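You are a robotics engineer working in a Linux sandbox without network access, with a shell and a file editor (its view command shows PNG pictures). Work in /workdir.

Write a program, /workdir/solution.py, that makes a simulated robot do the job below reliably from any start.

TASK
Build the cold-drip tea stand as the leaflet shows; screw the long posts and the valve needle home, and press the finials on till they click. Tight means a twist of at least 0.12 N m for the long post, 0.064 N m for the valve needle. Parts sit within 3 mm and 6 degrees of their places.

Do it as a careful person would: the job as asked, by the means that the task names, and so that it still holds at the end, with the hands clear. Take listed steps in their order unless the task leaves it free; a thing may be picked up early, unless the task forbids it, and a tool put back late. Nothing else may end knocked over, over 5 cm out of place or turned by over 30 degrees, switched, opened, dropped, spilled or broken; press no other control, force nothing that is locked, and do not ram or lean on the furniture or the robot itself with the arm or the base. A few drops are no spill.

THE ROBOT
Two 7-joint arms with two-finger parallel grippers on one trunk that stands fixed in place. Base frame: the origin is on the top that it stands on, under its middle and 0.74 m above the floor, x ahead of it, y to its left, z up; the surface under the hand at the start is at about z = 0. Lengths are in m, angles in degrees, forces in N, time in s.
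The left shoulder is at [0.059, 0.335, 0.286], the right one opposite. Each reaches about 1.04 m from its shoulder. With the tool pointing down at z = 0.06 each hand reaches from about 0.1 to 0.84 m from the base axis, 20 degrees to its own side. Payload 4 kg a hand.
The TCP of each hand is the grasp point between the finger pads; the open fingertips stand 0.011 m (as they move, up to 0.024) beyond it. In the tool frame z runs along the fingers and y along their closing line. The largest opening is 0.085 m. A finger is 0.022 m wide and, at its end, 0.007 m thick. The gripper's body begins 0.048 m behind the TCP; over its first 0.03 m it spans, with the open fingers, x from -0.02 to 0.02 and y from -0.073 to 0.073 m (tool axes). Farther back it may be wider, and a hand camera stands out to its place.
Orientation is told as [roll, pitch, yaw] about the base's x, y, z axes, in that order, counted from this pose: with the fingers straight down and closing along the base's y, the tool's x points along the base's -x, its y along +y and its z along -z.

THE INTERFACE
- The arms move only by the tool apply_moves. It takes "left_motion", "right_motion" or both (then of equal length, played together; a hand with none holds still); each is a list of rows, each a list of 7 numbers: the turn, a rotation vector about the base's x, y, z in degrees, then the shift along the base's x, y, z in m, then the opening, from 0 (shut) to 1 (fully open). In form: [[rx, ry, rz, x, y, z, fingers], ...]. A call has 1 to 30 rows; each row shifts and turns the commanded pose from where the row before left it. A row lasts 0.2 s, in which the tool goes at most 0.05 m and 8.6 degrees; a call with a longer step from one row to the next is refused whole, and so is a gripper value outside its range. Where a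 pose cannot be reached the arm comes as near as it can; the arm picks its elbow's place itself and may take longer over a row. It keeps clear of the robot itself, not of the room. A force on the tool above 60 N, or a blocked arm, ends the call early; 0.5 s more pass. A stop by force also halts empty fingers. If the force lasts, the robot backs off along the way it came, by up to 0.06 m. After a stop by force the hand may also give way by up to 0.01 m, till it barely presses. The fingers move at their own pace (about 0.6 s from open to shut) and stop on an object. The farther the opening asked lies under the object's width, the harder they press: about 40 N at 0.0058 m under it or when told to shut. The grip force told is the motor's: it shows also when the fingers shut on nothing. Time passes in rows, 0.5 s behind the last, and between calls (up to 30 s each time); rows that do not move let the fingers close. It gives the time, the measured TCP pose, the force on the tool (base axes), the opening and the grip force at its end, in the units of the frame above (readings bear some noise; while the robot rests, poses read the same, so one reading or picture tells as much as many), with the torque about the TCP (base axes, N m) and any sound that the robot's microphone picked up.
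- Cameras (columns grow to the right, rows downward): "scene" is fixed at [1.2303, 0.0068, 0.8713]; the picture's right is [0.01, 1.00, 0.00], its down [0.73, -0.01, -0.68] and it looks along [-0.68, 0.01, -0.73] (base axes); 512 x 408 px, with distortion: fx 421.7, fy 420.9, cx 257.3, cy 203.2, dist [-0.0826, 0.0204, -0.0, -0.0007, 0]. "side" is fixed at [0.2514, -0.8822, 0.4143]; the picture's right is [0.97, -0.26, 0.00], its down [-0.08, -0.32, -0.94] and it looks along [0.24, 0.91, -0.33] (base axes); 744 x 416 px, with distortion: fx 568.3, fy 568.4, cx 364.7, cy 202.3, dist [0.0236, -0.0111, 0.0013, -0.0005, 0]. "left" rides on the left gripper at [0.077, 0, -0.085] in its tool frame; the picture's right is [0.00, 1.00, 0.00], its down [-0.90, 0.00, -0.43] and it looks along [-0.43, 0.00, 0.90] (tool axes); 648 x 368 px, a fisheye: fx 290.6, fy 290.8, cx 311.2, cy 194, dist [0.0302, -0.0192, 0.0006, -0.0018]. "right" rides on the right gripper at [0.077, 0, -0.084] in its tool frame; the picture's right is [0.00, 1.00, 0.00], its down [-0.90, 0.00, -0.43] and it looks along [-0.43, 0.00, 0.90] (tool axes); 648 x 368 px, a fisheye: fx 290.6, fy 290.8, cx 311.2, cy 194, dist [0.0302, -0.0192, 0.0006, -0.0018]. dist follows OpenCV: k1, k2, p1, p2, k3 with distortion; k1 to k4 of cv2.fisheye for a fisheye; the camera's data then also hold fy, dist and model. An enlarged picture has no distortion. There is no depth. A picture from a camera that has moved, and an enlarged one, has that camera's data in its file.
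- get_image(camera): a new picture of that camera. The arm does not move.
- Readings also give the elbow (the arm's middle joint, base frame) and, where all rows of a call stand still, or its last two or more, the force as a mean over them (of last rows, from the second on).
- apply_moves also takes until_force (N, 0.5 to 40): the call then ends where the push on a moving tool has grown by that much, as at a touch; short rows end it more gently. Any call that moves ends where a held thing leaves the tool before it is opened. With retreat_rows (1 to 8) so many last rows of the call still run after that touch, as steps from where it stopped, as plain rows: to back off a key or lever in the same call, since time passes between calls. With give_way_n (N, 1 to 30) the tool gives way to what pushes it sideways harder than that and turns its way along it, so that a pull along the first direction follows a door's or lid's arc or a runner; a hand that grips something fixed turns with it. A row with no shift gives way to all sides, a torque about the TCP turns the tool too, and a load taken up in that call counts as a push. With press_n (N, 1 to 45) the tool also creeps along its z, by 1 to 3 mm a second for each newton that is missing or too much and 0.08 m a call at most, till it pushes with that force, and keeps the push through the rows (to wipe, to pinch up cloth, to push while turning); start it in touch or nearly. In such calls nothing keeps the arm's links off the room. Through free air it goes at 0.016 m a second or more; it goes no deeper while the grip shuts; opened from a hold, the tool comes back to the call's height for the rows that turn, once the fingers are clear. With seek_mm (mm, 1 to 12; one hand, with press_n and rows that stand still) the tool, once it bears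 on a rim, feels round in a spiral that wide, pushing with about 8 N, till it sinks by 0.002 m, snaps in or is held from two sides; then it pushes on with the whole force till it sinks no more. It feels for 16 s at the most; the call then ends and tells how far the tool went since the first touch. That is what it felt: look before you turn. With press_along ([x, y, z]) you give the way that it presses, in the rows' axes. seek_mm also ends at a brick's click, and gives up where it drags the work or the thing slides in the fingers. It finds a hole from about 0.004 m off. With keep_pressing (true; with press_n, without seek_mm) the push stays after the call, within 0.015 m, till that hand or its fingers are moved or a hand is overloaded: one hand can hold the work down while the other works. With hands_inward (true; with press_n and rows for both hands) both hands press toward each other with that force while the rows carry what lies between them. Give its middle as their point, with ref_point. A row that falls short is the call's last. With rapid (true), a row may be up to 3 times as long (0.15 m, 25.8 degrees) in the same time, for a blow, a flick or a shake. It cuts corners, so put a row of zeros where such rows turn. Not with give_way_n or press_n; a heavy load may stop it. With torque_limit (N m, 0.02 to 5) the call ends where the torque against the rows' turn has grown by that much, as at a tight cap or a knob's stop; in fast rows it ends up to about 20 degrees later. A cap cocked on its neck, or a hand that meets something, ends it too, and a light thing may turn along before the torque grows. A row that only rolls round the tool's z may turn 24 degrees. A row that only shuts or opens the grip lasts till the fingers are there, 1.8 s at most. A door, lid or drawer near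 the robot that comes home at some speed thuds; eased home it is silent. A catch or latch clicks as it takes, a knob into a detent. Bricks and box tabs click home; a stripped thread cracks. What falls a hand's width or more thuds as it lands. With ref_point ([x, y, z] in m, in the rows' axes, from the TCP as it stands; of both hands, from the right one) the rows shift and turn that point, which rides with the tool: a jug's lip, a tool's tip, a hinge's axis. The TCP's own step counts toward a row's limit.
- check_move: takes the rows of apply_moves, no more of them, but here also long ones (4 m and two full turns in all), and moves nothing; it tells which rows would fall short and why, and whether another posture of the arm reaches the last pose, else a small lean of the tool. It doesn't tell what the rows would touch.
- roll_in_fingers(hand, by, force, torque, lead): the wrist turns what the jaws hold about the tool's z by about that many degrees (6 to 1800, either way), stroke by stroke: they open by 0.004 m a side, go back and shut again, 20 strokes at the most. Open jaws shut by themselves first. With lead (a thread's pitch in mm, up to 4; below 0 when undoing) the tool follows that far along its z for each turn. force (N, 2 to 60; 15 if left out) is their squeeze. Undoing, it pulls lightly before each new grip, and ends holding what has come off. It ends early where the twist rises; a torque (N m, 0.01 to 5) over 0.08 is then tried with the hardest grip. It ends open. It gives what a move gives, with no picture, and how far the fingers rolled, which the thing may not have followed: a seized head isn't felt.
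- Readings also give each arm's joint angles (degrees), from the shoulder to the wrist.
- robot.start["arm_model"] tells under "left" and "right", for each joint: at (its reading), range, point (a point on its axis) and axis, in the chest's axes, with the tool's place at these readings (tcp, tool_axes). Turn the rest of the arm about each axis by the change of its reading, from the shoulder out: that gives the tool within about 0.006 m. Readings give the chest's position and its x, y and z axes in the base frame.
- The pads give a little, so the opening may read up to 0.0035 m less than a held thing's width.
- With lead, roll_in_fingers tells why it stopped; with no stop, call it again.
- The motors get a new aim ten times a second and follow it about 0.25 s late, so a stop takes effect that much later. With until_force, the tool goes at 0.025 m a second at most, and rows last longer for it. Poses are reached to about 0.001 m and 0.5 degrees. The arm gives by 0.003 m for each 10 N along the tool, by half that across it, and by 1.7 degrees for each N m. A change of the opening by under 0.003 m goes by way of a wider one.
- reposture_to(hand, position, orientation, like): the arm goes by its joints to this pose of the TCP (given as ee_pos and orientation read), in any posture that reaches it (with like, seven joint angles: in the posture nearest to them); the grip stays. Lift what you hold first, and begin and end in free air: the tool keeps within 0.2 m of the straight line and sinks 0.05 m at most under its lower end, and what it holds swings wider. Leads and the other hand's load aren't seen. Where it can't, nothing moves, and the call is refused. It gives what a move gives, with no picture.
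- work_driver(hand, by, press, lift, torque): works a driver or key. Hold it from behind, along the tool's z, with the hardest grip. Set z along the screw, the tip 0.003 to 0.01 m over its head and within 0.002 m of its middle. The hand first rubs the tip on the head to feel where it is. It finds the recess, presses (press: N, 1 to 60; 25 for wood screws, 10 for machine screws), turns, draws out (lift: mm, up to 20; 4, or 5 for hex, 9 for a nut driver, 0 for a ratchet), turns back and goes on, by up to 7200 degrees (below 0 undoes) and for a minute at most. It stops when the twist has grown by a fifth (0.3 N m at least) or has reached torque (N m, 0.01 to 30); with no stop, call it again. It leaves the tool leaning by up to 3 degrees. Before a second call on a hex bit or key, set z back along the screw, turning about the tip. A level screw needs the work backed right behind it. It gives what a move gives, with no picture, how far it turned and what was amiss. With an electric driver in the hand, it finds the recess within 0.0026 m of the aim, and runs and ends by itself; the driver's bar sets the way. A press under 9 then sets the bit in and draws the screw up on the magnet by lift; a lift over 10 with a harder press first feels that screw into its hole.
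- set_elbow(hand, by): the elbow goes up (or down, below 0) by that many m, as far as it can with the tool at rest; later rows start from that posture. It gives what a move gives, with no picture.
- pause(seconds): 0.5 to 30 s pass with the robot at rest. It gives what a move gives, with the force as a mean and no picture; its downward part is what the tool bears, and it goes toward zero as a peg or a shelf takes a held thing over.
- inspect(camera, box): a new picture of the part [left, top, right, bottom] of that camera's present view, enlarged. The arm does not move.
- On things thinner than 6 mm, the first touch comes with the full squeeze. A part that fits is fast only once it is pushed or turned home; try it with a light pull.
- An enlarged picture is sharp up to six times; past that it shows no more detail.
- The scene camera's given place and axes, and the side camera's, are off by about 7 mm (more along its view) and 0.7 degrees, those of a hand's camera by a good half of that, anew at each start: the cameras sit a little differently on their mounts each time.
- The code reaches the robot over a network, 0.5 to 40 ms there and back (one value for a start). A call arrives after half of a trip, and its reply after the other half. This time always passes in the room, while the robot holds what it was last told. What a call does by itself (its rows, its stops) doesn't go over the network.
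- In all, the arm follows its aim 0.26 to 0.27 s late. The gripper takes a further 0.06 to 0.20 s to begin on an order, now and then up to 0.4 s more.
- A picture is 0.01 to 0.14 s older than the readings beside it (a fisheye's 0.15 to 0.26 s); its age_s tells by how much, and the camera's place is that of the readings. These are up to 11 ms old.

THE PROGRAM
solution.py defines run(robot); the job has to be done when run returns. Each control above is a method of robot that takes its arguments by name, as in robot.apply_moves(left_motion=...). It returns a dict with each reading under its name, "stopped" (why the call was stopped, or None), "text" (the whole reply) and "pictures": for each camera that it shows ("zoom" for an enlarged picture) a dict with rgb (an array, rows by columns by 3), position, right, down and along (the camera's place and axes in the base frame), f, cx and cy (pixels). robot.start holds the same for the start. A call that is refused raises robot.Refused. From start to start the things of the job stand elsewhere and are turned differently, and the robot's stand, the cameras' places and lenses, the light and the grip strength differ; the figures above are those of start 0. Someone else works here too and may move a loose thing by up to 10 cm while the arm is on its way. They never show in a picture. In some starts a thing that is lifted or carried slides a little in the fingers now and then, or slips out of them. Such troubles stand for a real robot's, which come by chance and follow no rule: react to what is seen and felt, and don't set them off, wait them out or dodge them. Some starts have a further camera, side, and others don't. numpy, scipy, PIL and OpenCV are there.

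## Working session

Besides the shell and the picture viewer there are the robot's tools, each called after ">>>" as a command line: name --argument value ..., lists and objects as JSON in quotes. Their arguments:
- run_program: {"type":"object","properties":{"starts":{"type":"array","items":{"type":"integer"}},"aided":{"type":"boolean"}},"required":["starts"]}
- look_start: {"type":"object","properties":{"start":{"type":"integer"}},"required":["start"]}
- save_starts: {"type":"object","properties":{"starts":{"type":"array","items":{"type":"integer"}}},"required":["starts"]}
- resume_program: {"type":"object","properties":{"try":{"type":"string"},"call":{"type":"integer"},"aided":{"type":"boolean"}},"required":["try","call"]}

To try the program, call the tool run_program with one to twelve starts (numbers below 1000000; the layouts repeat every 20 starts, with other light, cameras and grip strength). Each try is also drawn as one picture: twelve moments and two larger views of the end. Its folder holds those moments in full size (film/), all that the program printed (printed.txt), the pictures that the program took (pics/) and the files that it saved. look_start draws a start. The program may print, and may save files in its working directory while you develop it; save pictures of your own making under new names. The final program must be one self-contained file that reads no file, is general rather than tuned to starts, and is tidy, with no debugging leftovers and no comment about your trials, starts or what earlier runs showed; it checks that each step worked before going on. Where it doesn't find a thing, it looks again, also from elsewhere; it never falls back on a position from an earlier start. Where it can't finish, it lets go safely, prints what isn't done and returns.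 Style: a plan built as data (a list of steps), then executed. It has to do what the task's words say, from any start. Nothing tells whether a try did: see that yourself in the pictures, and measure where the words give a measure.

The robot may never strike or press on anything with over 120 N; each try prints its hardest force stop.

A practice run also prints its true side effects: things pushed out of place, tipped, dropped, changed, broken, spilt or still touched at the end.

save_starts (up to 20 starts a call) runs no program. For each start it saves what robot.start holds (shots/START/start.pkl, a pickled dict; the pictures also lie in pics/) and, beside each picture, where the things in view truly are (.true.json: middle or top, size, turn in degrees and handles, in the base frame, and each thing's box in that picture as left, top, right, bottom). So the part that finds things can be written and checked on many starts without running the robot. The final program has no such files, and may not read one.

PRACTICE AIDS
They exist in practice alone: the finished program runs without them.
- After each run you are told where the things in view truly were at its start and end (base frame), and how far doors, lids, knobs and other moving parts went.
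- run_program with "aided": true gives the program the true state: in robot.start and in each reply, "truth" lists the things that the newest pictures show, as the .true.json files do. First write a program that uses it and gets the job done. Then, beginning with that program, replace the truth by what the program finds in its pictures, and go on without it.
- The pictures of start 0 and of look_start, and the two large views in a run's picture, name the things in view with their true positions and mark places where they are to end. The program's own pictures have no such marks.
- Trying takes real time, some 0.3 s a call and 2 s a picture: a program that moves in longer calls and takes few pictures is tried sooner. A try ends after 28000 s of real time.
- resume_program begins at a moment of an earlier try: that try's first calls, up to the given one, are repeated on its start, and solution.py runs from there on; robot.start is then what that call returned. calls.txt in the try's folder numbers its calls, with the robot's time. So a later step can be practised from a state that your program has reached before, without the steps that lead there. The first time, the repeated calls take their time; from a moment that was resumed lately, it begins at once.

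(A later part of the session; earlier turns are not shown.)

```bash
cd /workdir && cat src/m4_find.py src/m5_arm.py
```

```text
# ---------------------------------------------------------------- finding things

MAT_TOP = 0.010
PILLARS = np.array([[0.06, 0.33], [0.06, -0.33], [0.0, 0.0]])
WORK_AREA = np.array([[0.0, -0.55], [1.02, 0.62]])


def cells(low, high, step):
    """A grid of (x, y) points."""
    return np.stack(np.meshgrid(*(np.arange(a, b, step) for a, b in zip(low, high)), indexing="ij"), -1)


def at_height(xy, z):
    return np.concatenate([xy, np.broadcast_to(z, xy.shape[:-1])[..., None]], -1)


def agreement(views, maps, points):
    """The mean of the views' maps where they show the points."""
    total = weight = 0.0
    for view, values in zip(views, maps):
        uv = view.project(points)
        shown = view.shows(uv)
        total, weight = total + shown * view.read(values, uv), weight + shown
    return total / (weight + 0.1)


def flat_agreement(views, maps, grid, z):
    """The same for a whole grid at the height z."""
    total = sum(view.lay_flat(values, grid, z) for view, values in zip(views, maps))
    return total / (sum(view.lay_flat(view.clear, grid, z) for view in views) + np.float32(0.1))


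def colour_fit(shape, views, place):
    """How far the views show the shape's colours where it would be."""
    return np.concatenate([agreement(views, [view.likeness(look) for view in views], apply(place, points))
                           for look, points in shape.swatches.items()]).mean()


class Table:
    """The table's top and the blue mat on it."""

    STEP = 0.002

    def __init__(self, views):
        grid = cells(*WORK_AREA, self.STEP)
        blue = flat_agreement(views, [v.likeness(["mat"]) for v in views], grid, MAT_TOP)
        points = grid[self.largest_patch(blue > 0.5)]
        yaw = cv2.minAreaRect(np.float32(points))[2]
        low, high = np.percentile(points @ turn("z", yaw)[:2, :2], [0.3, 99.7], axis=0)
        self.mat = turn("z", yaw) @ shift(*(low + high) / 2)
        self.half = (high - low) / 2 * 1.006
        top = flat_agreement(views, [v.likeness(["mat", "table", "paper"]) for v in views], grid, 0.0)
        self.outline = cv2.convexHull(np.float32(grid[self.largest_patch(top > 0.6)]))
        self.bare = np.any([v.lay_flat(v.likeness(["mat"]), grid, MAT_TOP) > 0.45 for v in views], 0) & (blue > 0.2)
        slab = Shape(Solid(rod(1, -20, MAT_TOP / MM), ("mat",), core=self.half / MM))
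        self.things = [Thing("table", np.eye(4), margin=0.0), Thing("mat", self.mat, slab, margin=0.0)]

    @staticmethod
    def largest_patch(mask):
        solid = cv2.morphologyEx(np.uint8(mask), cv2.MORPH_OPEN, np.ones((7, 7), np.uint8))
        _, labels, stats, _ = cv2.connectedComponentsWithStats(cv2.dilate(solid, np.ones((15, 15), np.uint8)))
        return (labels == 1 + stats[1:, cv2.CC_STAT_AREA].argmax()) & (solid > 0)

    def inset(self, xy):
        """How far inside the mat's border the points lie."""
        return np.min(self.half - np.abs((xy - self.mat[:2, 3]) @ self.mat[:2, :2]), -1)

    def is_bare(self, xy):
        """Which of the points are on the mat and were seen with nothing on them."""
        cell = np.clip(np.round((xy - WORK_AREA[0]) / self.STEP).astype(int), 0, np.array(self.bare.shape) - 1)
        return self.bare[cell[..., 0], cell[..., 1]]

    def outward(self, xy):
        """The way out over the mat's nearest border."""
        local = (xy - self.mat[:2, 3]) @ self.mat[:2, :2]
        side = np.argmin(self.half - np.abs(local))
        return self.mat[:3, side] * np.sign(local[side])

    def bears(self, xy):
        """Which of the points are places where a part could lie."""
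        corners = self.outline[:, 0]
        inward = unit(np.roll(corners, -1, 0) - corners)[:, ::-1] * [-1, 1]
        on_top = np.all(xy @ inward.T - np.sum(corners * inward, 1) > -0.01, -1)
        return on_top & (np.linalg.norm(xy[..., None, :] - PILLARS, axis=-1).min(-1) > 0.06)


def find_leaflet(views):
    """The leaflet's leaning board, or None."""
    maps = [cv2.GaussianBlur(v.likeness(["paper"]) - v.likeness(["table", "mat", "floor"]), (0, 0), 1.5) for v in views]
    half, line, ones = SHAPES["leaflet"].solids[0].core, np.linspace(-1, 1, 14), np.ones(14)
    border = np.concatenate([np.c_[line, ones], np.c_[line, -ones], np.c_[ones, line], np.c_[-ones, line]])
    lean = shift(z=0.002) @ turn("x", 60) @ shift(y=half[1])

    def contrast(feet, yaw, widths):
        """How much more like paper it is just inside the board's border than just outside."""
        rings = at_height(np.array([border * (half + side * w * MM) for w in widths for side in (-1, 1)]), 0.0)
        points = at_height(feet, 0.0)[:, None, None] + apply(turn("z", yaw) @ lean, rings)
        return agreement(views, maps, points).mean(2) @ np.resize([1, -1], len(rings)) / len(widths)

    spots, guesses = cells((0.05, -0.5), (0.9, 0.6), 0.015).reshape(-1, 2), []
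    for yaw in range(0, 360, 5):
        behind = turn("z", yaw)[:2, 1]
        feet = spots[spots @ behind < 0.15]
        feet = feet[agreement(views, maps, at_height(feet + behind * 0.02, 0.035)) > 0]
        if len(feet):
            scores = contrast(feet, yaw, [18, 60])
            guesses.append((scores.max(), [*feet[scores.argmax()] * 100, yaw]))
    fits = [minimize(lambda s: -contrast(s[None, :2] / 100, s[2], [4, 12])[0], state, method="Nelder-Mead",
                     options={"initial_simplex": np.vstack([state, state + np.eye(3)]), "xatol": 0.05})
            for _, state in sorted(guesses, key=lambda guess: -guess[0])[:6]]
    best = min(fits, key=lambda fit: fit.fun, default=None)
    if best is None or best.fun > -0.25:
        return None
    return Thing("leaflet", standing([*best.x[:2] / 100, 0], best.x[2]) @ lean, margin=6 * MM, score=-best.fun)


def lies(name):
    """The ways in which the part may lie: its axes, and how unusual that is."""
    if name in OBLONG:
        return [(turn("z", yaw), 0.0) for yaw in range(0, 180, 5)]
    if name == "coaster":
        return [(np.eye(4), 0.0)]
    odd = {"lid": (), "spreader": (30, 130), "strainer": (76,), "finial": (30, 90, 158)}.get(name, (30, 60, 90))
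    inverted = [] if "post" in name else [(turn("x", 180), 0.15 if name == "beaker" else 0.05)]
    return [(np.eye(4), 0.0), *inverted,
            *((turn("z", yaw) @ turn("y", tilt), 0.04 if tilt > 70 else 0.08)
              for tilt in odd for yaw in range(0, 360, 15))]


def settled(shape, place, floor):
    """The pose raised or lowered till the part's lowest point is at the height of floor."""
    return moved(place, UP * (floor - apply(place, shape.point)[:, 2].min()))


def tipped(shape, place, axis, degrees):
    """The pose turned about the part's middle."""
    middle = apply(place, shape.middle)
    return shift(*middle) @ turn(axis, degrees) @ shift(*-middle) @ place


class Search:
    """Looks for parts in some views, over a region; what is found is not taken for another part again."""

    def __init__(self, views, table, low, high, step, screens):
        self.views, self.table, self.step, self.screens = views, table, step, screens
        self.grid = cells(low, high, step)
        self.on_mat, self.mat_level = table.inset(self.grid) > 0, round(MAT_TOP / step)
        self.possible = np.float32([table.bears(row) for row in self.grid]) * self.nearness(self.grid)
        self.claimed = [np.zeros_like(view.clear) for view in views]
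        self.taken = []

    def nearness(self, xy):
        """Parts are less likely far from the mat."""
        return np.clip(1.4 + 4 * self.table.inset(xy), 0.4, 1)

    def claim(self, thing):
        """Leaves the pixels of a known thing out of further searches."""
        self.taken.append(thing)
        for solid in thing.shape.solids:
            if not solid.hole:
                points = apply(thing.pose, solid.edges()[:, 0])
                for view, mask in zip(self.views, self.claimed):
                    view.paint(mask, points, 1, 2)

    def maps(self, look):
        return [view.likeness(look) * (1 - np.float32(0.7) * mask) for view, mask in zip(self.views, self.claimed)]

    def colour_peaks(self, name, maps):
        """Yields the poses in which the part's colours fit best: score, spot, how unusual, pose."""
        shape, cell = SHAPES[name], np.array([self.step, self.step, MAT_TOP / self.mat_level])
        pad, (rows, cols) = int(shape.reach / self.step) + 2, self.on_mat.shape

        def plane(look, level):
            return flat_agreement(self.views, maps[look], self.grid, level * cell[2])

        @cache
        def layer(look, level):
            return np.pad(np.where(self.on_mat, plane(look, level + self.mat_level), plane(look, level)), pad)

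        for axes, unusual in lies(name):
            place = settled(shape, axes @ shift(*-shape.middle), 0.005 if name == "shelf" else 0.0)
            swatches = [(look, *at) for look, points in shape.swatches.items()
                        for at in np.round(apply(place, points) / cell).astype(int)]
            score = sum(layer(look, level)[pad + i:pad + i + rows, pad + j:pad + j + cols]
                        for look, i, j, level in swatches) * self.possible / len(swatches)
            for _ in range(4):
                i, j = np.unravel_index(score.argmax(), score.shape)
                yield score[i, j] - unusual, self.grid[i, j], unusual, moved(place, [*self.grid[i, j], 0])
                score[max(i - 6, 0):i + 7, max(j - 6, 0):j + 7] = 0

    def guesses(self, name, maps, count):
        """The best of the colour peaks that differ from one another."""
        peaks, chosen = sorted(self.colour_peaks(name, maps), key=lambda peak: -peak[0]), []
        for score, spot, unusual, place in peaks:
            peers = [c for c in chosen if bool(c[1]) == bool(unusual)]
            twins = [c for c in peers if np.linalg.norm(c[0] - spot) < 0.025]
            alike = any(angle(c[2][:3, 2], place[:3, 2]) < 40 for c in twins)
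            if score > max(0.12, 0.5 * peaks[0][0]) and len(peers) < (count if unusual else 3) and not alike:
                chosen.append((spot, unusual, place))
        return chosen

    def rests(self, name, spot, unusual, place):
        """The ways in which a guess may rest: its pose, the floor's height, whether it is level, how unusual."""
        shape, inset = SHAPES[name], self.table.inset(spot)
        level = abs(place[2, 2]) > 0.99 and name != "needle"
        floors = [MAT_TOP] if inset > shape.radius else [0.0] if inset < -shape.radius - 0.005 else [0.0, MAT_TOP]
        for floor in floors + ([2 * MAT_TOP] if name == "shelf" else []):
            yield place, floor, level, unusual
        if len(floors) == 2 and level:
            for tilt in (14, 27):
                yield tipped(shape, place, np.cross(UP, self.table.outward(spot)), tilt), 0.0, False, unusual + 0.05

    def refine(self, shape, place, floor, level, views, reach):
        """Fits the part to the edges in the views, as it rests on the floor."""
        give = 0 if level else 8
        place = best_shift(shape, views, settled(shape, place, floor), np.eye(3), reach, self.screens)
        place, _ = fit_pose(shape, views, place, [3, 3, give / 6, give, give, 8],
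                            spreads=(reach / MM / 4, 2, 1.5) if not level or shape.radius > 0.05 else (1.5,),
                            screens=self.screens)
        place = settled(shape, place, floor)
        fits = [fit_pose(shape, [view], place, [2, 2, give / 12, give / 3, give / 3, 2], spreads=(1.2, 0.8, 0.6),
                         screens=self.screens) for view in views]
        return fits[0][0], np.mean([quality for _, quality in fits])

    def find(self, name, count=6, reach=0.012, enough=0.6):
        """The best pose for the part and its score, from 0 to 1; it looks no further once that is enough."""
        shape = SHAPES[name]
        maps = {look: self.maps(look) for look in shape.swatches}
        best = (None, 0.0)
        for guess in self.guesses(name, maps, count):
            middle = apply(guess[2], shape.middle)
            views = sorted((v for v in self.views if np.mean(v.shows(v.project(apply(guess[2], shape.point)))) > 0.6),
                           key=lambda v: np.linalg.norm(v.eye - middle))[:3]
            for place, floor, level, unusual in self.rests(name, *guess) if views else ():
                place, quality = self.refine(shape, place, floor, level, views, reach)
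                colour = np.concatenate([agreement(self.views, maps[look], apply(place, points))
                                         for look, points in shape.swatches.items()]).mean()
                score = (np.sqrt(colour) * quality * (1 - unusual) * self.nearness(place[:2, 3])
                         * self.plausible(name, place, floor))
                if score > best[1]:
                    best = (place, score)
            if best[1] > enough:
                break
        return best

    def plausible(self, name, place, floor):
        """Less than 1 for a pose that is inside the mat or another thing, or that hangs in the air."""
        shape = SHAPES[name]
        inside, points = apply(place, np.concatenate(list(shape.swatches.values()))), apply(place, shape.point)
        clash = any(np.mean(t.shape.gap(apply(inverse(t.pose), inside)) < -MM) > 0.1 for t in self.taken)
        sunk = np.max(np.minimum(self.table.inset(points[:, :2]), MAT_TOP - points[:, 2])) > 0.005
        hangs = floor > 0 and self.table.inset(apply(place, shape.middle)[:2]) < -0.004
        return 0.0 if clash else 0.7 if sunk or hangs else 1.0
# ---------------------------------------------------------------- arms

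FELL_SHORT = "it fell short"


class Kinematics:
    """One arm's joints, to foresee how it follows a path of its tool."""

    UPPER_ARM, FOREARM, HAND = 0.42, 0.315, 0.3095
    EASY_RANGE = np.radians([(-165, 165), (-20, 115), (-110, 110), (6, 141), (-120, 120), (12, 114), (-163, 163)])

    def __init__(self, start, hand):
        model = start["arm_model"][hand]
        chest = pose(np.array(start["chest axes"]).T, start["chest position"])
        self.zero = np.radians(model["at"])
        self.points = apply(chest, model["point"])
        self.shoulder = self.points[1]
        self.axes = unit(np.array(model["axis"]) @ chest[:3, :3].T)
        self.tool = chest @ pose(Rotation.from_matrix(np.array(model["tool_axes"]).T).as_matrix(), model["tcp"])
        self.twists = np.zeros((7, 4, 4))
        self.twists[:, :3, :3] = np.cross(np.eye(3), self.axes[:, None])
        self.twists[:, :3, 3] = np.cross(self.points, self.axes)
        self.squares = self.twists @ self.twists

    def forward(self, joints):
        """The tool's pose, and a point on and the direction of each joint's axis."""
        q = (joints - self.zero)[:, None, None]
        links = np.eye(4) + np.sin(q) * self.twists + (1 - np.cos(q)) * self.squares
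        for k in range(1, 7):
            links[k] = links[k - 1] @ links[k]
        points = np.einsum("kij,kj->ki", links[:, :3, :3], self.points) + links[:, :3, 3]
        return links[6] @ self.tool, points, np.einsum("kij,kj->ki", links[:, :3, :3], self.axes)

    def step(self, joints, goal):
        """The least change of the joints towards goal, and how far off the tool was."""
        tool, points, axes = self.forward(joints)
        spin = goal[:3, :3] @ tool[:3, :3].T
        error = np.r_[goal[:3, 3] - tool[:3, 3], 0.15 * (spin - spin.T)[[2, 0, 1], [1, 2, 0]]]
        slopes = np.c_[np.cross(axes, tool[:3, 3] - points), 0.3 * axes].T
        return slopes.T @ np.linalg.solve(slopes @ slopes.T + 1e-4 * np.eye(6), error), np.linalg.norm(error)

    def trace(self, joints, path):
        """The joints at each pose of the path, or None if the arm would not get through."""
        low = np.minimum(self.EASY_RANGE[:, 0], joints - 0.02)
        high = np.maximum(self.EASY_RANGE[:, 1], joints + 0.02)
        postures = []
        for goal in path:
            for _ in range(4):
                change, error = self.step(joints, goal)
                joints = joints + change
                if error < 0.01:
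                    break
            if error > 0.01 or np.any(joints < low) or np.any(joints > high):
                return None
            postures.append(joints)
        return postures

    def bones(self, joints):
        """Points along the arm's middle line, from the upper arm to the back of the hand."""
        tool, points, _ = self.forward(joints)
        chain = [points[2], points[3], points[4], points[5], apply(tool, [0, 0, -0.2])]
        return np.concatenate([np.linspace(a, b, 4)[1:] for a, b in itertools.pairwise(chain)])

    def strain(self, tool):
        """How hard it is for the arm to hold its tool so; infinite where it cannot."""
        to_wrist = tool[:3, 3] - self.HAND * tool[:3, 2] - self.shoulder
        span = np.linalg.norm(to_wrist)
        if not 0.26 < span < 0.727:
            return np.inf
        out = to_wrist / span
        along = (self.UPPER_ARM ** 2 - self.FOREARM ** 2 + span ** 2) / (2 * span)
        elbow = along * out + np.sqrt(self.UPPER_ARM ** 2 - along ** 2) * unit(UP - out[2] * out)
        forearm, way = unit(to_wrist - elbow), tool[:3, 2]
        bend = angle(forearm, way)
        roll = angle(way - forearm * (way @ forearm), forearm * (elbow @ forearm) - elbow)
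        if not 14 < bend < 114 or roll > 115:
            return np.inf
        return span + 25 * max(span - 0.68, 0.3 - span, 0) + max(bend - 104, 28 - bend, 0) / 8 + max(roll - 60, 0) / 40


class Arm:
    """One arm with its hand and camera; aim is the pose that it was last told, tool the one it measures."""

    HOME_JOINTS = np.radians([-17, 16, 0, 72, 0, 92, 0])
    GIVE = 0.6 * MM  # how far the aim lies beyond the tool for each newton of a push

    def __init__(self, robot, hand):
        self.robot, self.hand = robot, hand
        self.side = 1 if hand == "left" else -1
        self.model, self.camera, self.lens = Kinematics(robot.start, hand), Camera(), robot.start["pictures"][hand]
        self.read(robot.start)
        self.aim, self.opening = self.tool, WIDEST
        self.lens_pose = inverse(self.tool) @ camera_pose(self.lens)
        self.load = self.held = None
        self.clicked = False
        self.home = self.model.forward(self.HOME_JOINTS)[0]

    def call(self, control, **arguments):
        try:
            reply = getattr(self.robot, control)(**arguments)
        except self.robot.Refused as refusal:
            raise Trouble(f"the robot refused a call ({refusal})") from None
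        self.clicked |= any(sound in str(reply.get("heard")) for sound in ("snap", "click"))
        return reply

    def read(self, reply):
        def reading(name):
            return reply[f"{self.hand}_{name}"]

        axes = Rotation.from_euler("xyz", reading("orientation"), degrees=True).as_matrix()
        self.tool = pose(axes, reading("ee_pos")) @ DOWN
        self.joints = np.radians(reading("joint angles"))
        self.width, self.force = reading("grip_width"), np.array(reading("force"))

    @property
    def azimuth(self):
        return heading(self.aim @ DOWN)

    @property
    def roll(self):
        """How far the wrist is rolled about the tool's z from the middle of its range, in degrees."""
        return np.degrees(self.joints[6]) * np.sign(self.model.axes[6] @ self.model.tool[:3, 2])

    def cloud(self):
        return tool_cloud(self.width, self.load.shape, self.held) if self.load else tool_cloud(self.opening)

    def is_home(self):
        return distance(self.aim, self.home) < MM

    def motion(self, path):
        """The rows for a path, as the argument of apply_moves or check_move."""
        opening = min(self.opening / WIDEST, 1)
        return {f"{self.hand}_motion": [np.r_[turn_between(a, b), b[:3, 3] - a[:3, 3], opening].tolist()
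                                        for a, b in itertools.pairwise([self.aim, *path])]}

    def can_follow(self, path):
        """Asks the robot whether it reaches every pose of the path."""
        every = len(path) // 29 + 1
        reply = self.call("check_move", **self.motion([*path[every - 1:-1:every], path[-1]]))
        return "fall short" not in reply["text"]

    def follow(self, path, **options):
        """Moves through the poses, one a row; returns why the robot stopped early, or None."""
        for first in range(0, len(path), 30):
            piece = path[first:first + 30]
            reply = self.call("apply_moves", **self.motion(piece), **options)
            self.read(reply)
            stopped, self.aim = reply["stopped"], piece[-1]
            if "press_n" in options:
                self.aim = moved(self.tool, -UP * self.GIVE * options["press_n"])
            elif distance(self.tool, self.aim) > 0.006 or np.linalg.norm(turn_between(self.tool, self.aim)) > 3:
                stopped = stopped or FELL_SHORT
            if stopped:
                self.aim = self.tool
            if self.load and (self.width < 4 * MM or "left the tool" in str(stopped)):
                self.load.lose()
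                self.load = None
                raise Trouble("it slipped out of the fingers")
            if stopped:
                return stopped
        return None

    def travel(self, path, **options):
        """Follows a path through free air, and comes to rest."""
        stopped = self.follow([*path, path[-1]], **options)
        if stopped == FELL_SHORT and distance(self.tool, path[-1]) < 0.025:
            stopped = self.follow(glide(self.aim, path[-1], 0.01))
        if stopped:
            raise Trouble(f"the {self.hand} arm did not get through ({stopped})")

    def rise_to(self, height):
        if self.aim[2, 3] < height:
            self.travel(glide(self.aim, moved(self.aim, UP * (height - self.aim[2, 3])), 0.01))

    def creep(self, *goals, force=4.0, step=0.005):
        """Goes slowly through the goals till it feels a push; returns whether it did."""
        path = [p for a, b in itertools.pairwise([self.aim, *goals]) for p in glide(a, b, step)]
        return bool(self.follow(path, until_force=force))

    def press(self, force, **options):
        """Pushes straight down with that force; returns why the robot stopped, or None."""
        return self.follow([self.aim] * 5, press_n=force, press_along=[0, 0, -1], **options)

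    def twist(self, degrees, pace, force, torque):
        """Pushes along the tool and turns it clockwise; returns how far, and whether the torque was reached."""
        start = self.tool
        path = [self.aim @ turn("z", max(a, 0)) for a in np.arange(-3 * pace, degrees + 0.1, pace)[:30]]
        stopped = self.follow(path, press_n=force, torque_limit=torque)
        return (heading(inverse(start) @ self.tool) + 60) % 360 - 60, "torque grew" in str(stopped)

    def set_opening(self, width):
        """Moves the fingers, and eases any push of the arm."""
        self.opening = width
        self.follow([self.tool] * 2)

    def grip(self, part):
        """Shuts the fingers; returns whether they hold the part, else opens them again."""
        opening = self.opening
        self.set_opening(0.0)
        if abs(self.width - part.width + MM) < 4 * MM:
            self.load = part
        else:
            self.set_opening(opening)
        return self.load is part

    def let_go(self):
        self.load = None
        self.set_opening(min(self.width + 0.012, WIDEST))

    def unwind(self):
        """At home, brings the elbow and the wrist back to the middle of their ranges."""
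        if np.abs(self.joints - self.HOME_JOINTS).max() > np.radians(20):
            angles = Rotation.from_matrix((self.home @ DOWN)[:3, :3]).as_euler("xyz", degrees=True)
            self.read(self.call("reposture_to", hand=self.hand, position=self.home[:3, 3].tolist(),
                                orientation=angles.tolist(), like=np.degrees(self.HOME_JOINTS).tolist()))
            self.aim = self.home

    def look(self, point, radius):
        """An enlarged picture of what lies within radius of the point."""
        seen = apply(inverse(self.tool @ self.lens_pose), point)
        focal, size = self.lens["f"], np.array(self.lens["rgb"].shape[1::-1])
        half = np.clip(focal * np.arctan(radius / np.linalg.norm(seen)), 60, 200)
        centre = unit(seen[:2]) * np.radians(angle(seen, UP)) * focal + [self.lens["cx"], self.lens["cy"]]
        centre = np.clip(centre, [half, 30], size - [half, 30])
        extent = np.minimum(half, np.minimum(centre, size - centre))
        reply = self.call("inspect", camera=self.hand, box=np.r_[centre - extent, centre + extent].tolist())
        return View(reply["pictures"]["zoom"], self.camera, self.tool, self.width)
```

```bash
cd /workdir && cat src/m6_ways.py src/m7_cell.py
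```

```text
# ---------------------------------------------------------------- ways and grasps

STANDOFF = 0.065
CRUISE = 0.15


def cheapest(options, *surcharges):
    """Yields the options, given as (cost, option), by rising cost; surcharges are worked out only as needed."""
    heap = sorted((cost, k, 0, option) for k, (cost, option) in enumerate(options) if cost < np.inf)
    while heap:
        cost, k, stage, option = heapq.heappop(heap)
        if stage == len(surcharges):
            yield cost, option
            continue
        cost += surcharges[stage](option)
        if cost < np.inf:
            heapq.heappush(heap, (cost, k, stage + 1, option))


def column(foot, height, step=0.02):
    """Poses from height above foot down to it."""
    return [moved(foot, UP * z) for z in np.linspace(height, 0, int(height / step) + 2)]


def ways(start, goal, cruise):
    """Paths from start to goal that rise, cross over and come down, the plainest first."""
    a, b = start[:3, 3], goal[:3, 3]
    swing = unit(np.cross(start[:3, 2], goal[:3, 2])) * np.radians(angle(start[:3, 2], goal[:3, 2]))
    twist = heading(inverse(nudged(start, np.r_[0, 0, 0, swing])) @ goal)
    across, near = unit(np.cross(UP, b - a)), np.linalg.norm((b - a)[:2]) < 0.08
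    levels = [0.0] * int(near) + [cruise] + [z for z in (0.24, 0.3, 0.36, 0.42, 0.48) if z > cruise + 0.02] + [0.0]
    bends = [(0, 1, 0), (0.35, 1, 0), (0, 0.65, 0), (0.35, 0.65, 0), (0.3, 0.7, 0.15), (0.3, 0.7, -0.15)]
    for level, (first, last, aside), spin in itertools.product(levels, bends, (twist, twist - 360 * np.sign(twist))):
        vias = [(np.maximum(a + s * (b - a), [-np.inf, -np.inf, level]) + aside * across, s) for s in (first, last)]
        path, degrees = [], abs(spin) + np.degrees(np.linalg.norm(swing))
        for (p, s), (q, t) in itertools.pairwise([(a, 0), *vias, (b, 1)]):
            count = int(np.ceil(max(np.linalg.norm(q - p) / 0.04, degrees * (t - s) / 8) - 1e-6))
            for share in np.linspace(0, 1, count + 1)[bool(not path):] if count else ():
                done = s + share * (t - s)
                path.append(nudged(start @ turn("z", spin * done), np.r_[p + share * (q - p) - a, swing * done]))
        yield spin, path or [goal]


class Room:
    """The things that an arm has to keep clear of."""

    FAR = 0.02

    def __init__(self, things):
        self.things = things
        corners = [apply(thing.pose, thing.shape.hull) for thing in things]
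        self.low = np.array([c.min(0) - t.margin for c, t in zip(corners, things)]) - 1.5 * self.FAR
        self.high = np.array([c.max(0) + t.margin for c, t in zip(corners, things)]) + 1.5 * self.FAR

    def gaps(self, points, radii, extra=0.0):
        """For each thing near the balls: how much room is left between them and it."""
        points, radii = points.reshape(-1, 3), np.broadcast_to(radii, points.shape[:-1]).ravel()
        low, high = self.low - extra, self.high + extra
        for k in np.flatnonzero(np.all((low < points.max(0)) & (high > points.min(0)), 1)):
            thing, near = self.things[k], np.flatnonzero(points[:, 2] < high[k, 2])
            near = near[np.all((points[near] > low[k]) & (points[near] < high[k]), 1)]
            if len(near):
                yield np.min(thing.shape.gap(apply(inverse(thing.pose), points[near])) - radii[near]) - thing.margin

    def clearance(self, poses, cloud):
        return list(self.gaps(np.array([apply(p, cloud[:, :3]) for p in poses]), cloud[:, 3]))

    def crowding(self, poses, cloud):
        """A cost that grows as the cloud, at these poses, comes near to things; infinite if it meets one."""
        gaps = np.array(self.clearance(poses, cloud))
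        return np.inf if np.any(gaps < 0) else np.sum(np.maximum(1 - gaps / 0.015, 0) ** 2)

    def route(self, model, joints, start, goal, cloud, then=(), accept=None):
        """A free path to goal from which the arm can go on through the poses then, and its last joints."""
        cruise = CRUISE - min(np.min(cloud[:, :3] @ p[2, :3]) for p in (start, goal))
        ends = [min(self.clearance([p], cloud), default=self.FAR) - 2 * MM for p in (start, goal)]
        stuck = {}
        for spin, path in ways(start, goal, cruise):
            if stuck.get(spin, 0) > 7:
                continue
            postures = model.trace(joints, [*path, *then])
            if postures is None:
                stuck[spin] = stuck.get(spin, 0) + 1
            elif self.passes(model, [start, *path], postures, cloud, ends) and (not accept or accept([*path, *then])):
                return path, postures[-1]
        return None

    def passes(self, model, path, postures, cloud, ends):
        """Whether hand and arm keep a safe gap all along; near the ends the gap there is enough."""
        points = np.array([apply(p, cloud[:, :3]) for p in path])
        points = np.concatenate([points, (points[1:] + points[:-1]) / 2])
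        safe = 0.015
        for end, gap in zip((points[0], points[len(path) - 1]), ends):
            safe = np.minimum(safe, gap + 0.2 * np.linalg.norm(points - end, axis=2))
        bones = np.array([model.bones(joints) for joints in postures[::2] + postures[-1:]])
        return (all(gap > 0 for gap in self.gaps(points, cloud[:, 3] + safe))
                and all(gap > 0 for gap in self.gaps(bones, 0.055, extra=0.04)))


@dataclass
class Grasp:
    """A way to take a part: its pose (spun to suit), its pose in the tool's frame, and the fingers' opening."""
    place: np.ndarray
    held: np.ndarray
    opening: float
    tilt: float

    @property
    def tool(self):
        return self.place @ inverse(self.held)


@cache
def pad_places(name, tilt, up):
    """For a hand that leans by tilt from the part's axis: its axes, the places of its TCP that hold, and how well.

    up is the direction in the part's frame that points up as it is put down.
    """
    width, low, high, lowest = np.array(GRIPS[name]) * MM
    tip, axes, hull = fingertip(width), (turn("y", tilt) @ DOWN)[:3, :3], SHAPES[name].hull
    tcp = np.insert(cells((-0.012, low - 0.02), (0.0121, high + 0.03), 0.0005).reshape(-1, 2)[::3], 1, 0, 1)
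    tcp -= (tip - 0.008) * axes[:, 2]
    on_pad = (UP * np.linspace(low, high, 24)[:, None] - tcp[:, None]) @ axes
    touching = (np.abs(on_pad[..., 0]) < PAD_HALF_WIDTH - 2 * MM) & (np.abs(on_pad[..., 2] - tip + 0.016) < 0.016)
    contact, share = touching.mean(1) * (high - low), touching / (touching.sum(1, keepdims=True) + 1e-6)
    floor = lowest if up[2] > 0.9 else np.min(hull @ up) + 2 * MM
    fits = ((contact > min(4 * MM, 0.6 * (high - low)))
            & (np.min(hull @ axes[:, 2]) - tcp @ axes[:, 2] > -PALM)
            & (tcp @ up + np.min(finger_ends(width) @ axes.T @ up) > floor))
    merit = (np.minimum(contact / min(0.028, high - low), 1)
             - np.sum(share * (25 * np.abs(on_pad[..., 0]) + 0.3 * (on_pad[..., 2] > tip - 3 * MM)), 1))
    return pose(axes), tcp[fits], merit[fits]


def grasps(part, tilts, up, table):
    """Yields (cost, Grasp) for hands that lean by the tilts from the part's axis, from all sides."""
    width, low, high, _ = np.array(GRIPS[part.name]) * MM
    level = np.degrees(np.arctan2(part.pose[2, 1], part.pose[2, 0]))
    spins = (0, 180) if part.name == "shelf" else level + np.arange(0, 360, 15)
    ends = (1, -1) if high - low > 0.05 and part.tilt > 30 else (1,)
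    for tilt in tilts:
        axes, tcp, merit = pad_places(part.name, tilt, tuple(np.round(up, 3)))
        for spin, spare in itertools.product(spins, (0.018, 0.01)):
            place, opening = part.pose @ turn("z", spin), min(width + spare, WIDEST)
            tool = place @ axes
            lean = angle(tool[:3, 2], -UP)
            if lean > 58 or not len(tcp):
                continue
            tips = np.concatenate([finger_ends(width), finger_ends(opening)]) @ tool[:3, :3].T
            tips = apply(place, tcp)[:, None] + tips
            clear = np.all(tips[..., 2] > MAT_TOP * (table.inset(tips[..., :2]) > -3 * MM) + 1.5 * MM, 1)
            for end in ends if clear.any() else ():
                best = np.where(clear, merit + end * tcp[:, 2], -np.inf).argmax()
                cost = (lean + abs(tilt)) / 35 + 2 * (1 - merit[best]) + 2 * abs(tool[2, 1])
                yield (cost + 0.7 * (spare < 0.015) + 0.5 * (end < 0),
                       Grasp(place, inverse(moved(axes, tcp[best])), opening, tilt))


def viewpoints(arm, target, reach, azimuth):
    """Yields (cost, tool pose) from which the hand's camera sees the target from about that far and that side."""
    outward = unit((target - arm.model.shoulder) * [1, 1, 0])
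    for lean, spin, extra in itertools.product((0, 15, -15, 30, 45), (0, 25, -25, 50, -50), (0, 0.06, 0.15)):
        axes = turn(np.cross(outward, UP), lean) @ turn("z", azimuth + spin) @ DOWN
        tool = shift(*target) @ axes @ shift(-0.04, 0, 0.085 - reach - extra)
        yield abs(lean) / 20 + abs(spin) / 30 + extra * 12 + arm.model.strain(tool), tool


# ---------------------------------------------------------------- the work place

SURE = 0.38
SEARCH_ORDER = ("plinth", "shelf", "dripper", "spreader", "needle", "coaster", "long post", "beaker", "lid",
                "short post", "strainer", "tank", "finial")
FAR_STATIONS = ((0.4, -90), (0.29, 0), (0.31, 90))
NEAR_STATIONS = ((0.17, 90), (0.17, 0), (0.17, -90))


class Bench:
    """What is known of the work place, and how the arms get about in it and look at it."""

    def __init__(self, robot):
        self.arms = [Arm(robot, hand) for hand in HANDS]
        self.table = self.leaflet = None
        self.loose, self.built = [], []
        self.fixtures = [Thing("mast", np.eye(4)),
                         *(Thing("pillar", shift(*arm.model.shoulder[:2])) for arm in self.arms)]

    def things(self):
        """All that is known to stand on the table."""
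        carried = [arm.load for arm in self.arms]
        return [t for t in (self.leaflet, *self.loose, *self.built, *self.fixtures)
                if t and t.score and t not in carried]

    def room(self, arm, without=None, others_home=True):
        """What the arm has to keep clear of."""
        things = [t for t in self.things() if t is not without] + (self.table.things if self.table else [])
        for other in self.arms:
            if other is not arm:
                joints = other.HOME_JOINTS if others_home else other.joints
                hand = apply(other.model.forward(joints)[0], thinned(hand_cloud(85)[:, :3], 0.07))
                things += [Thing("joint", shift(*p), margin=0.01) for p in (*other.model.bones(joints), *hand)]
        return Room(things)

    def move(self, arm, goal, then=()):
        """Takes the arm to goal by a free way, if there is one from which it can go on through the poses then."""
        room = self.room(arm, others_home=False)
        route = room.route(arm.model, arm.joints, arm.aim, goal, arm.cloud(), then, arm.can_follow)
        if route:
            arm.travel(route[0])
        return bool(route)

    def park(self, arm):
        """Takes the arm home, where it is clear of the work."""
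        goals = [arm.home @ turn("z", spin) for spin in (0, 90, -90, 180)]
        if not arm.is_home() and not any(self.move(arm, goal) for goal in goals):
            arm.creep(moved(arm.aim, UP * 0.05))
            if not any(self.move(arm, goal) for goal in goals):
                raise Trouble(f"the {arm.hand} arm finds no way home")
        arm.unwind()

    def make_way_for(self, arm):
        for other in self.arms:
            if other is not arm:
                self.park(other)

    def view(self, arm, target, radius, reach, azimuth):
        """A picture of the target from about that far and that side, or None if the arm cannot get there."""
        room, cloud = self.room(arm), arm.cloud() + [0, 0, 0, 0.015]
        options = cheapest(viewpoints(arm, target, reach, azimuth), lambda tool: room.crowding([tool], cloud))
        for _, tool in itertools.islice(options, 12):
            self.make_way_for(arm)
            if self.move(arm, tool):
                return arm.look(target, radius)
        return None

    def views(self, arm, target, radius, stations, azimuth):
        """Pictures of the target from those of the stations (distance, turn) that the arm gets to."""
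        views = (self.view(arm, target, radius, reach, azimuth + spin) for reach, spin in stations)
        return [view for view in views if view]

    def overview(self, round_):
        """Pictures of the whole work area, taken from other places in each round."""
        views = []
        for arm in sorted(self.arms, key=Arm.is_home):
            arm.opening = WIDEST if arm.aim[2, 3] > 0.3 else arm.opening
            azimuth, y = ((180, 0.18), (20, 0.12), (100, 0.26))[round_]
            for x in (0.2, 0.46, 0.72):
                views += self.views(arm, np.array([x, y * arm.side, 0]), 1.0, [(0.445, 0)], azimuth * arm.side)
        return views

    def get_bearings(self, names):
        """Finds the mat, the leaflet and the plinth, calibrates the hands' cameras on it, and finds the parts."""
        for arm in self.arms:
            arm.rise_to(0.37)
        views = []
        for round_ in range(3):
            views += self.overview(round_)
            for arm in self.arms:
                arm.camera.mat_colour = mat_colour([view for view in views if view.camera is arm.camera])
            self.table, self.leaflet = Table(views), find_leaflet(views)
            place, score = self.search(views, *WORK_AREA, step=0.006).find("plinth", reach=0.02)
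            plinth = Thing("plinth", place)
            if self.leaflet and score > 0.15 and all(self.calibrate_on(arm, plinth, FAR_STATIONS) for arm in self.arms):
                break
        else:
            raise Trouble("the plinth or the leaflet is not to be seen")
        for view in views:
            view.mask_hand()
        self.table, self.leaflet = Table(views), find_leaflet(views) or self.leaflet
        self.loose = [plinth, *(Thing(name, score=0.0) for name in names if name != "plinth")]
        self.take_stock(views)
        for part in self.loose:
            if part.score > SURE and part.tilt < 6 and part.name != "finial":
                part.known = True
                if part.name == "needle":
                    self.fixtures.append(Thing("holder", standing(part.pose[:3, 3])))

    def calibrate_on(self, arm, plinth, stations):
        """Learns how the arm's camera sits on its mount; returns whether it saw the plinth well enough."""
        views = self.views(arm, plinth.pose[:3, 3], 0.14, stations, heading(arm.home @ DOWN))
        if len(views) < 2:
            return False
        place = calibrate(arm.camera, views, best_shift(plinth.shape, views[:1], plinth.pose, np.eye(3), 0.02))
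        if place is not None:
            plinth.pose = place
        return place is not None

    def search(self, views, low, high, step=0.004, known=()):
        """A search of that region, which leaves out the leaflet, the stand and the known things."""
        search = Search(views, self.table, low, high, step, [(t.shape, t.pose) for t in self.built])
        for thing in filter(None, (self.leaflet, *self.built, *known)):
            search.claim(thing)
        return search

    def take_stock(self, views=()):
        """Finds the loose parts that are lost or were moved, looking from more and more places."""
        views = list(views)
        for round_ in range(3):
            if round_ or not views:
                views += self.overview(round_)
            lost = [part for part in self.loose
                    if round_ == 2 or part.score <= SURE or colour_fit(part.shape, views, part.pose) < 0.15]
            search = self.search(views, *WORK_AREA, known=[part for part in self.loose if part not in lost])
            for part in sorted(lost, key=lambda part: SEARCH_ORDER.index(part.name)):
                part.lose()
                place, score = search.find(part.name)
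                if score > 0.5 * SURE:
                    part.pose, part.score = place, score
                    search.claim(part)
            for part in lost:
                if 0 < part.score <= SURE:
                    self.study(part)
            if all(part.score for part in self.loose):
                return

    def study(self, part):
        """Looks at a part closely from three sides to tell how it lies, or that it is gone."""
        views = []
        for arm in sorted(self.arms, key=lambda arm: np.linalg.norm(arm.model.shoulder - part.middle)
                          + 0.3 * arm.is_home()):
            if len(views) < 2:
                views += self.views(arm, part.middle, part.shape.reach + 0.04, [(0.2, 0), (0.2, 70), (0.2, 140)],
                                    arm.azimuth)
        others = [thing for thing in self.loose if thing is not part and thing.score > SURE]
        spot = part.middle[:2]
        part.lose()
        if views:
            search = self.search(views, spot - 0.04, spot + 0.04, 0.002, others)
            place, score = search.find(part.name, count=12, reach=0.008, enough=0.85)
            if score > SURE:
                part.pose, part.score, part.known = place, score, True

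    def confirm(self, arm, part):
        """Measures a part's place from just above it; returns whether it is there."""
        view = arm.look(part.middle, part.shape.reach + 0.02)
        screens = [(t.shape, t.pose) for t in self.things()
                   if t is not part and t.name in GRIPS and np.linalg.norm(t.middle - part.middle) < 0.2]
        give = 0 if part.tilt < 1 else 3
        place = best_shift(part.shape, [view], part.pose, np.eye(3), 0.008, screens)
        place, quality = fit_pose(part.shape, [view], place, [2, 2, 0.3, give, give, 2], screens=screens,
                                  spreads=(2, 1.5, 1, 0.6, 0.4))
        part.known = quality * np.sqrt(max(colour_fit(part.shape, [view], place), 0.3)) > SURE
        if part.known:
            part.pose = place
        return part.known

    def candidates(self, name):
        """The loose parts of that kind of which it is clear how they lie."""
        parts = [part for part in self.loose if part.name == name]
        for last in (False, True):
            if not all(part.score for part in parts):
                self.take_stock()
            for part in parts:
                if part.score and not any(twin.known for twin in parts):
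                    self.study(part)
            known = [part for part in parts if part.known]
            if known and (last or all(part.score for part in parts)):
                return known
        raise Trouble("it is not to be seen")

    def free_spots(self, part, lie, suits):
        """Some places on the bare mat where the part could be set down with the axes lie: (cost, pose)."""
        lie = settled(part.shape, lie @ shift(*-part.shape.middle), MAT_TOP)
        room = Room([thing for thing in self.things() if thing is not part])
        body = apply(lie, part.shape.hull)
        cloud = np.c_[body, np.full(len(body), 0.008 if part.name == "plinth" else 0.018)]
        rim = cv2.convexHull(np.float32(body[:, :2]))
        under = cells(body.min(0)[:2] - 0.004, body.max(0)[:2] + 0.004, 0.003).reshape(-1, 2)
        under = at_height(under[[cv2.pointPolygonTest(rim, tuple(p), True) > -0.004 for p in under]], MAT_TOP + MM)

        def blocked(place):
            points = apply(place, under)
            own = part.shape.gap(apply(inverse(part.pose), points)) < 0.012
            return 0 if np.all(self.table.is_bare(points[:, :2]) | own) else np.inf

        spots = cells(*WORK_AREA, 0.015).reshape(-1, 2)
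        spots = spots[self.table.inset(spots) > 0.02]
        yaws = range(0, 360 if lie[2, 2] < 0.9 else 180 if part.name in OBLONG else 1, 15)
        options = [(8 * np.linalg.norm(spot - [0.42, 0]), standing([*spot, 0], yaw)) for spot in spots for yaw in yaws]
        found = []
        for cost, place in cheapest(options, blocked, lambda place: 2 * room.crowding([place], cloud)):
            fresh = all(distance(place, other) > 0.04 or angle(place[:3, 0], other[:3, 0]) > 25 for _, other in found)
            if fresh and suits(place @ lie):
                found.append((cost, place))
            if len(found) == (8 if len(yaws) == 1 else 20):
                break
        return [(cost, place @ lie) for cost, place in found]
```

```bash
cd /workdir && cat src/m8_handle.py
```

```text
# ---------------------------------------------------------------- handling parts

UPRIGHT_TILTS = (0, 10, -10, 20, -20, 30, -30)
STEEP_TILTS = (40, -40, 50, -50, 60, -60, 70, -70)
LYING_TILTS = (50, -50, 70, -70, 90, -90, 110, -110, 135, -135)
WAYS_TO_LIE = ((np.eye(4), UPRIGHT_TILTS + STEEP_TILTS), (turn("y", 90), LYING_TILTS), (turn("y", -90), LYING_TILTS))
SET_DOWN_RISE = 0.04


def hovers(tool, rise):
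    """Poses above a seat, (cost, pose); those aside from it let the camera see past the held part."""
    back = -unit(tool[:3, 0] * [1, 1, 0])
    return [(cost, moved(tool, UP * rise + back * aside)) for cost, aside in ((0, 0.04), (0.5, 0.02), (1.2, 0))]


def upright(place, position):
    """The pose at that position, turned the least so that its z is vertical."""
    lean = unit(np.cross(place[:3, 2], UP)) * np.radians(angle(place[:3, 2], UP))
    return nudged(place, np.r_[position - place[:3, 3], lean])


def spun(targets, name):
    """The targets, (cost, pose), in all turns about the vertical that make no difference to the part."""
    return [(cost, place @ turn("z", spin)) for cost, place in targets
            for spin in range(0, 360, 360 if place[2, 2] < 0.9 else 180 if name in OBLONG else 15)]


def anywhere(place):
    return True


class Handler(Bench):
    """Picks parts up, carries them and sets them down."""

    def placings(self, arm, room, part, held, targets, rise):
        """Yields (cost, (tool pose, hover pose)) with which the arm could put the part on one of the targets."""
        hands = np.concatenate([tool_cloud(part.width), tool_cloud(part.width + 0.012)])
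        loaded = tool_cloud(part.width, part.shape, held) + [0, 0, 0, 3 * MM]
        tools = [(cost, place @ inverse(held)) for cost, place in targets]
        options = [(cost + extra + arm.model.strain(tool) + arm.model.strain(hover), (tool, hover))
                   for cost, tool in tools for extra, hover in hovers(tool, rise)]
        return cheapest(options, lambda o: room.crowding([o[0], moved(o[0], UP * rise / 2)], hands),
                        lambda o: room.crowding([moved(o[0], UP * rise), o[1]], loaded))

    def way_to_place(self, arm, room, joints, start, part, held, targets, rise, accept=None):
        """The way on which the arm can carry the part from start to above a target, and the tool's pose there."""
        cloud = tool_cloud(part.width, part.shape, held)
        best = itertools.islice(self.placings(arm, room, part, held, targets, rise), 24)
        best = sorted(best, key=lambda b: b[0] + np.linalg.norm(turn_between(start, b[1][0])) / 300)
        for _, (tool, hover) in best[:10]:
            route = room.route(arm.model, joints, start, hover, cloud, column(tool, rise), accept)
            if route:
                return route[0], tool
        return None

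    def choose_grasp(self, parts, tilts, targets, rise):
        """The best (arm, part, grasp) for taking one of the parts to one of the targets, or None."""
        rooms = {(arm, part): self.room(arm, without=part) for arm in self.arms for part in parts}
        options, placing_costs = [], {}
        for part in parts if targets else ():
            for cost, grasp in grasps(part, tilts, targets[0][1][2, :3], self.table):
                options += [(cost + arm.model.strain(grasp.tool) + arm.model.strain(moved(grasp.tool, UP * STANDOFF))
                             + np.linalg.norm(turn_between(arm.aim, grasp.tool)) / 300 + 0.3 * arm.is_home(),
                             (arm, part, grasp))
                            for arm in self.arms]

        def picking(option):
            arm, part, grasp = option
            cloud, poses = tool_cloud(grasp.opening), column(grasp.tool, STANDOFF)
            if min(part.shape.gap(apply(inverse(part.pose) @ p, cloud[:, :3])).min() for p in poses) < 0:
                return np.inf
            return rooms[arm, part].crowding(poses, cloud)

        def placing(option):
            arm, part, grasp = option
            key = (arm, grasp.tilt, *np.round(grasp.held[:3, 3] / 0.002))
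            if key not in placing_costs:
                best = self.placings(arm, rooms[arm, part], part, grasp.held, targets, rise)
                placing_costs[key] = next(best, (np.inf,))[0]
            return placing_costs[key]

        for _, (arm, part, grasp) in itertools.islice(cheapest(options, placing, picking), 24):
            above, down = moved(grasp.tool, UP * STANDOFF), column(grasp.tool, STANDOFF)
            route = self.room(arm).route(arm.model, arm.joints, arm.aim, above, tool_cloud(grasp.opening),
                                         down + down[::-1])
            if route and self.way_to_place(arm, rooms[arm, part], route[1], above, part, grasp.held, targets, rise):
                return arm, part, grasp
        return None

    def take_hold(self, arm, part, grasp):
        """Closes the fingers on the part; returns False where a closer look calls for another grasp."""
        self.make_way_for(arm)
        arm.opening, spin = grasp.opening, inverse(part.pose) @ grasp.place
        if not self.move(arm, moved(grasp.tool, UP * STANDOFF), column(grasp.tool, STANDOFF)):
            raise Trouble("there is no way to it")
        if not self.confirm(arm, part):
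            return False
        tool = part.pose @ spin @ inverse(grasp.held)
        if self.room(arm, without=part).crowding(column(tool, STANDOFF), tool_cloud(grasp.opening)) == np.inf:
            return False
        arm.aim, arm.clicked = arm.tool, False
        blocked = arm.creep(moved(tool, UP * 0.04), tool) and arm.tool[2, 3] > tool[2, 3] + 2.5 * MM
        if blocked:
            self.feel_pegs(arm)
        if blocked or not arm.grip(part):
            arm.rise_to(tool[2, 3] + STANDOFF)
            part.known = False
            raise Trouble("the fingers met something" if blocked else "the fingers did not close on it")
        arm.held = inverse(arm.tool) @ part.pose @ spin
        arm.held[1, 3] -= apply(arm.held, part.waist)[1]
        return True

    def feel_pegs(self, arm):
        """Notes something small and unseen under the fingertips."""
        for side in (-1, 1):
            tip = apply(arm.tool, [0, side * (arm.width / 2 + 4 * MM), fingertip(arm.width)])
            if tip[2] < MAT_TOP + 0.016:
                self.fixtures.append(Thing("peg", shift(*tip) @ shift(z=-0.012), margin=0.0))

    def pick(self, arm, part, grasp):
        """Takes the part and lifts it; returns False where a closer look calls for another grasp."""
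        if not self.take_hold(arm, part, grasp):
            return False
        if part.name == "shelf" and 1.5 * MAT_TOP < part.pose[2, 3] < 3 * MAT_TOP:
            self.fixtures.append(Thing("rails", moved(part.pose, -UP * 0.01), part.shape, margin=0.0))
        elif part.name == "long post" and part.tilt < 10 and part.pose[2, 3] < 2 * MAT_TOP:
            self.fixtures.append(Thing("peg", part.pose))
        clear = moved(arm.aim, UP * 0.015)
        arm.travel(glide(arm.aim, clear, 0.004) + glide(clear, moved(arm.aim, UP * STANDOFF), 0.02))
        return True

    def hover(self, arm, targets, rise):
        """Carries the load near one of the targets and measures it there; returns that target and the picture."""
        shape = arm.load.shape
        for _ in range(2):
            held = arm.held
            way = self.way_to_place(arm, self.room(arm), arm.joints, arm.aim, arm.load, held, targets, rise,
                                    arm.can_follow)
            if not way:
                raise Trouble("there is no way to its place")
            arm.travel(way[0])
            target = way[1] @ held
            view = arm.look(apply(target, shape.middle) + UP * rise / 2, max(0.11, shape.reach + 0.02))
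            self.measure_load(arm, view)
            if distance(held, arm.held) < 0.005 and angle(held[:3, 2], arm.held[:3, 2]) < 5:
                break
        return target, view

    def measure_load(self, arm, view):
        """Measures how the load sits in the fingers, where it may have slid or swung."""
        shape, believed = arm.load.shape, arm.tool @ arm.held
        frame, sigma = pose(arm.tool[:3, :3], apply(believed, arm.load.waist)), [1.5, 1, 2, 1, 3, 0.7]
        place, quality = fit_pose(shape, [view], believed, sigma, frame)
        if quality < 0.6:
            swung = [frame @ turn("y", swing) @ inverse(frame) @ believed for swing in (0, 12, -12, 25, -25)]
            slid = [best_shift(shape, [view], start, arm.tool[:3, [0, 2]].T, 0.015) for start in swung]
            other = max((fit_pose(shape, [view], start, sigma, frame) for start in slid), key=lambda fit: fit[1])
            place, quality = other if other[1] > quality + 0.2 else (place, quality)
        if quality > 0.3:
            arm.held = inverse(arm.tool) @ place

    def set_down(self, arm, targets):
        """Sets the load down on one of the targets on the mat."""
        part = arm.load
        target, _ = self.hover(arm, targets, SET_DOWN_RISE)
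        tool, weight = target @ inverse(arm.held), max(-arm.force[2], 0)
        arm.creep(moved(tool, UP * SET_DOWN_RISE))
        if not arm.creep(moved(tool, UP * 0.008)):
            arm.creep(moved(tool, -UP * 0.012), force=weight + 3, step=0.002)
        part.pose = settled(part.shape, moved(target, (arm.tool - tool)[:3, 3]), MAT_TOP)
        part.known = part.tilt < 6
        arm.let_go()
        arm.rise_to(arm.aim[2, 3] + STANDOFF)

    def put_back(self, arm):
        """Sets the load down on the mat in whatever way its grasp allows."""
        part = arm.load
        for lie, _ in WAYS_TO_LIE:
            spots = spun(self.free_spots(part, lie, anywhere), part.name)
            if self.way_to_place(arm, self.room(arm), arm.joints, arm.aim, part, arm.held, spots, SET_DOWN_RISE):
                return self.set_down(arm, spots)
        raise Trouble("there is no place to set it down")

    def reposition(self, part, suits=anywhere):
        """Sets the part down in the middle of the mat: upright, or else on its side, ready to be stood up."""
        room = self.room(self.arms[0], without=part)

        def can_be_raised(place):
            return any(min(arm.model.strain(grasp.tool) + arm.model.strain(moved(grasp.tool, UP * STANDOFF))
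                           for arm in self.arms) < 3
                       and room.crowding(column(grasp.tool, STANDOFF), tool_cloud(grasp.opening) + [0, 0, 0, MM]) < 9
                       for _, grasp in grasps(Thing(part.name, place), (50, -50, 60), UP, self.table))

        for lie, tilts in WAYS_TO_LIE:
            spots = spun(self.free_spots(part, lie, suits if lie[2, 2] > 0.9 else can_be_raised), part.name)
            choice = self.choose_grasp([part], tilts, spots, SET_DOWN_RISE)
            if choice:
                if self.pick(*choice):
                    self.set_down(choice[0], spots)
                return
        for arm in self.arms:
            self.park(arm)
        part.known = False
        raise Trouble("no hand can take it")
```

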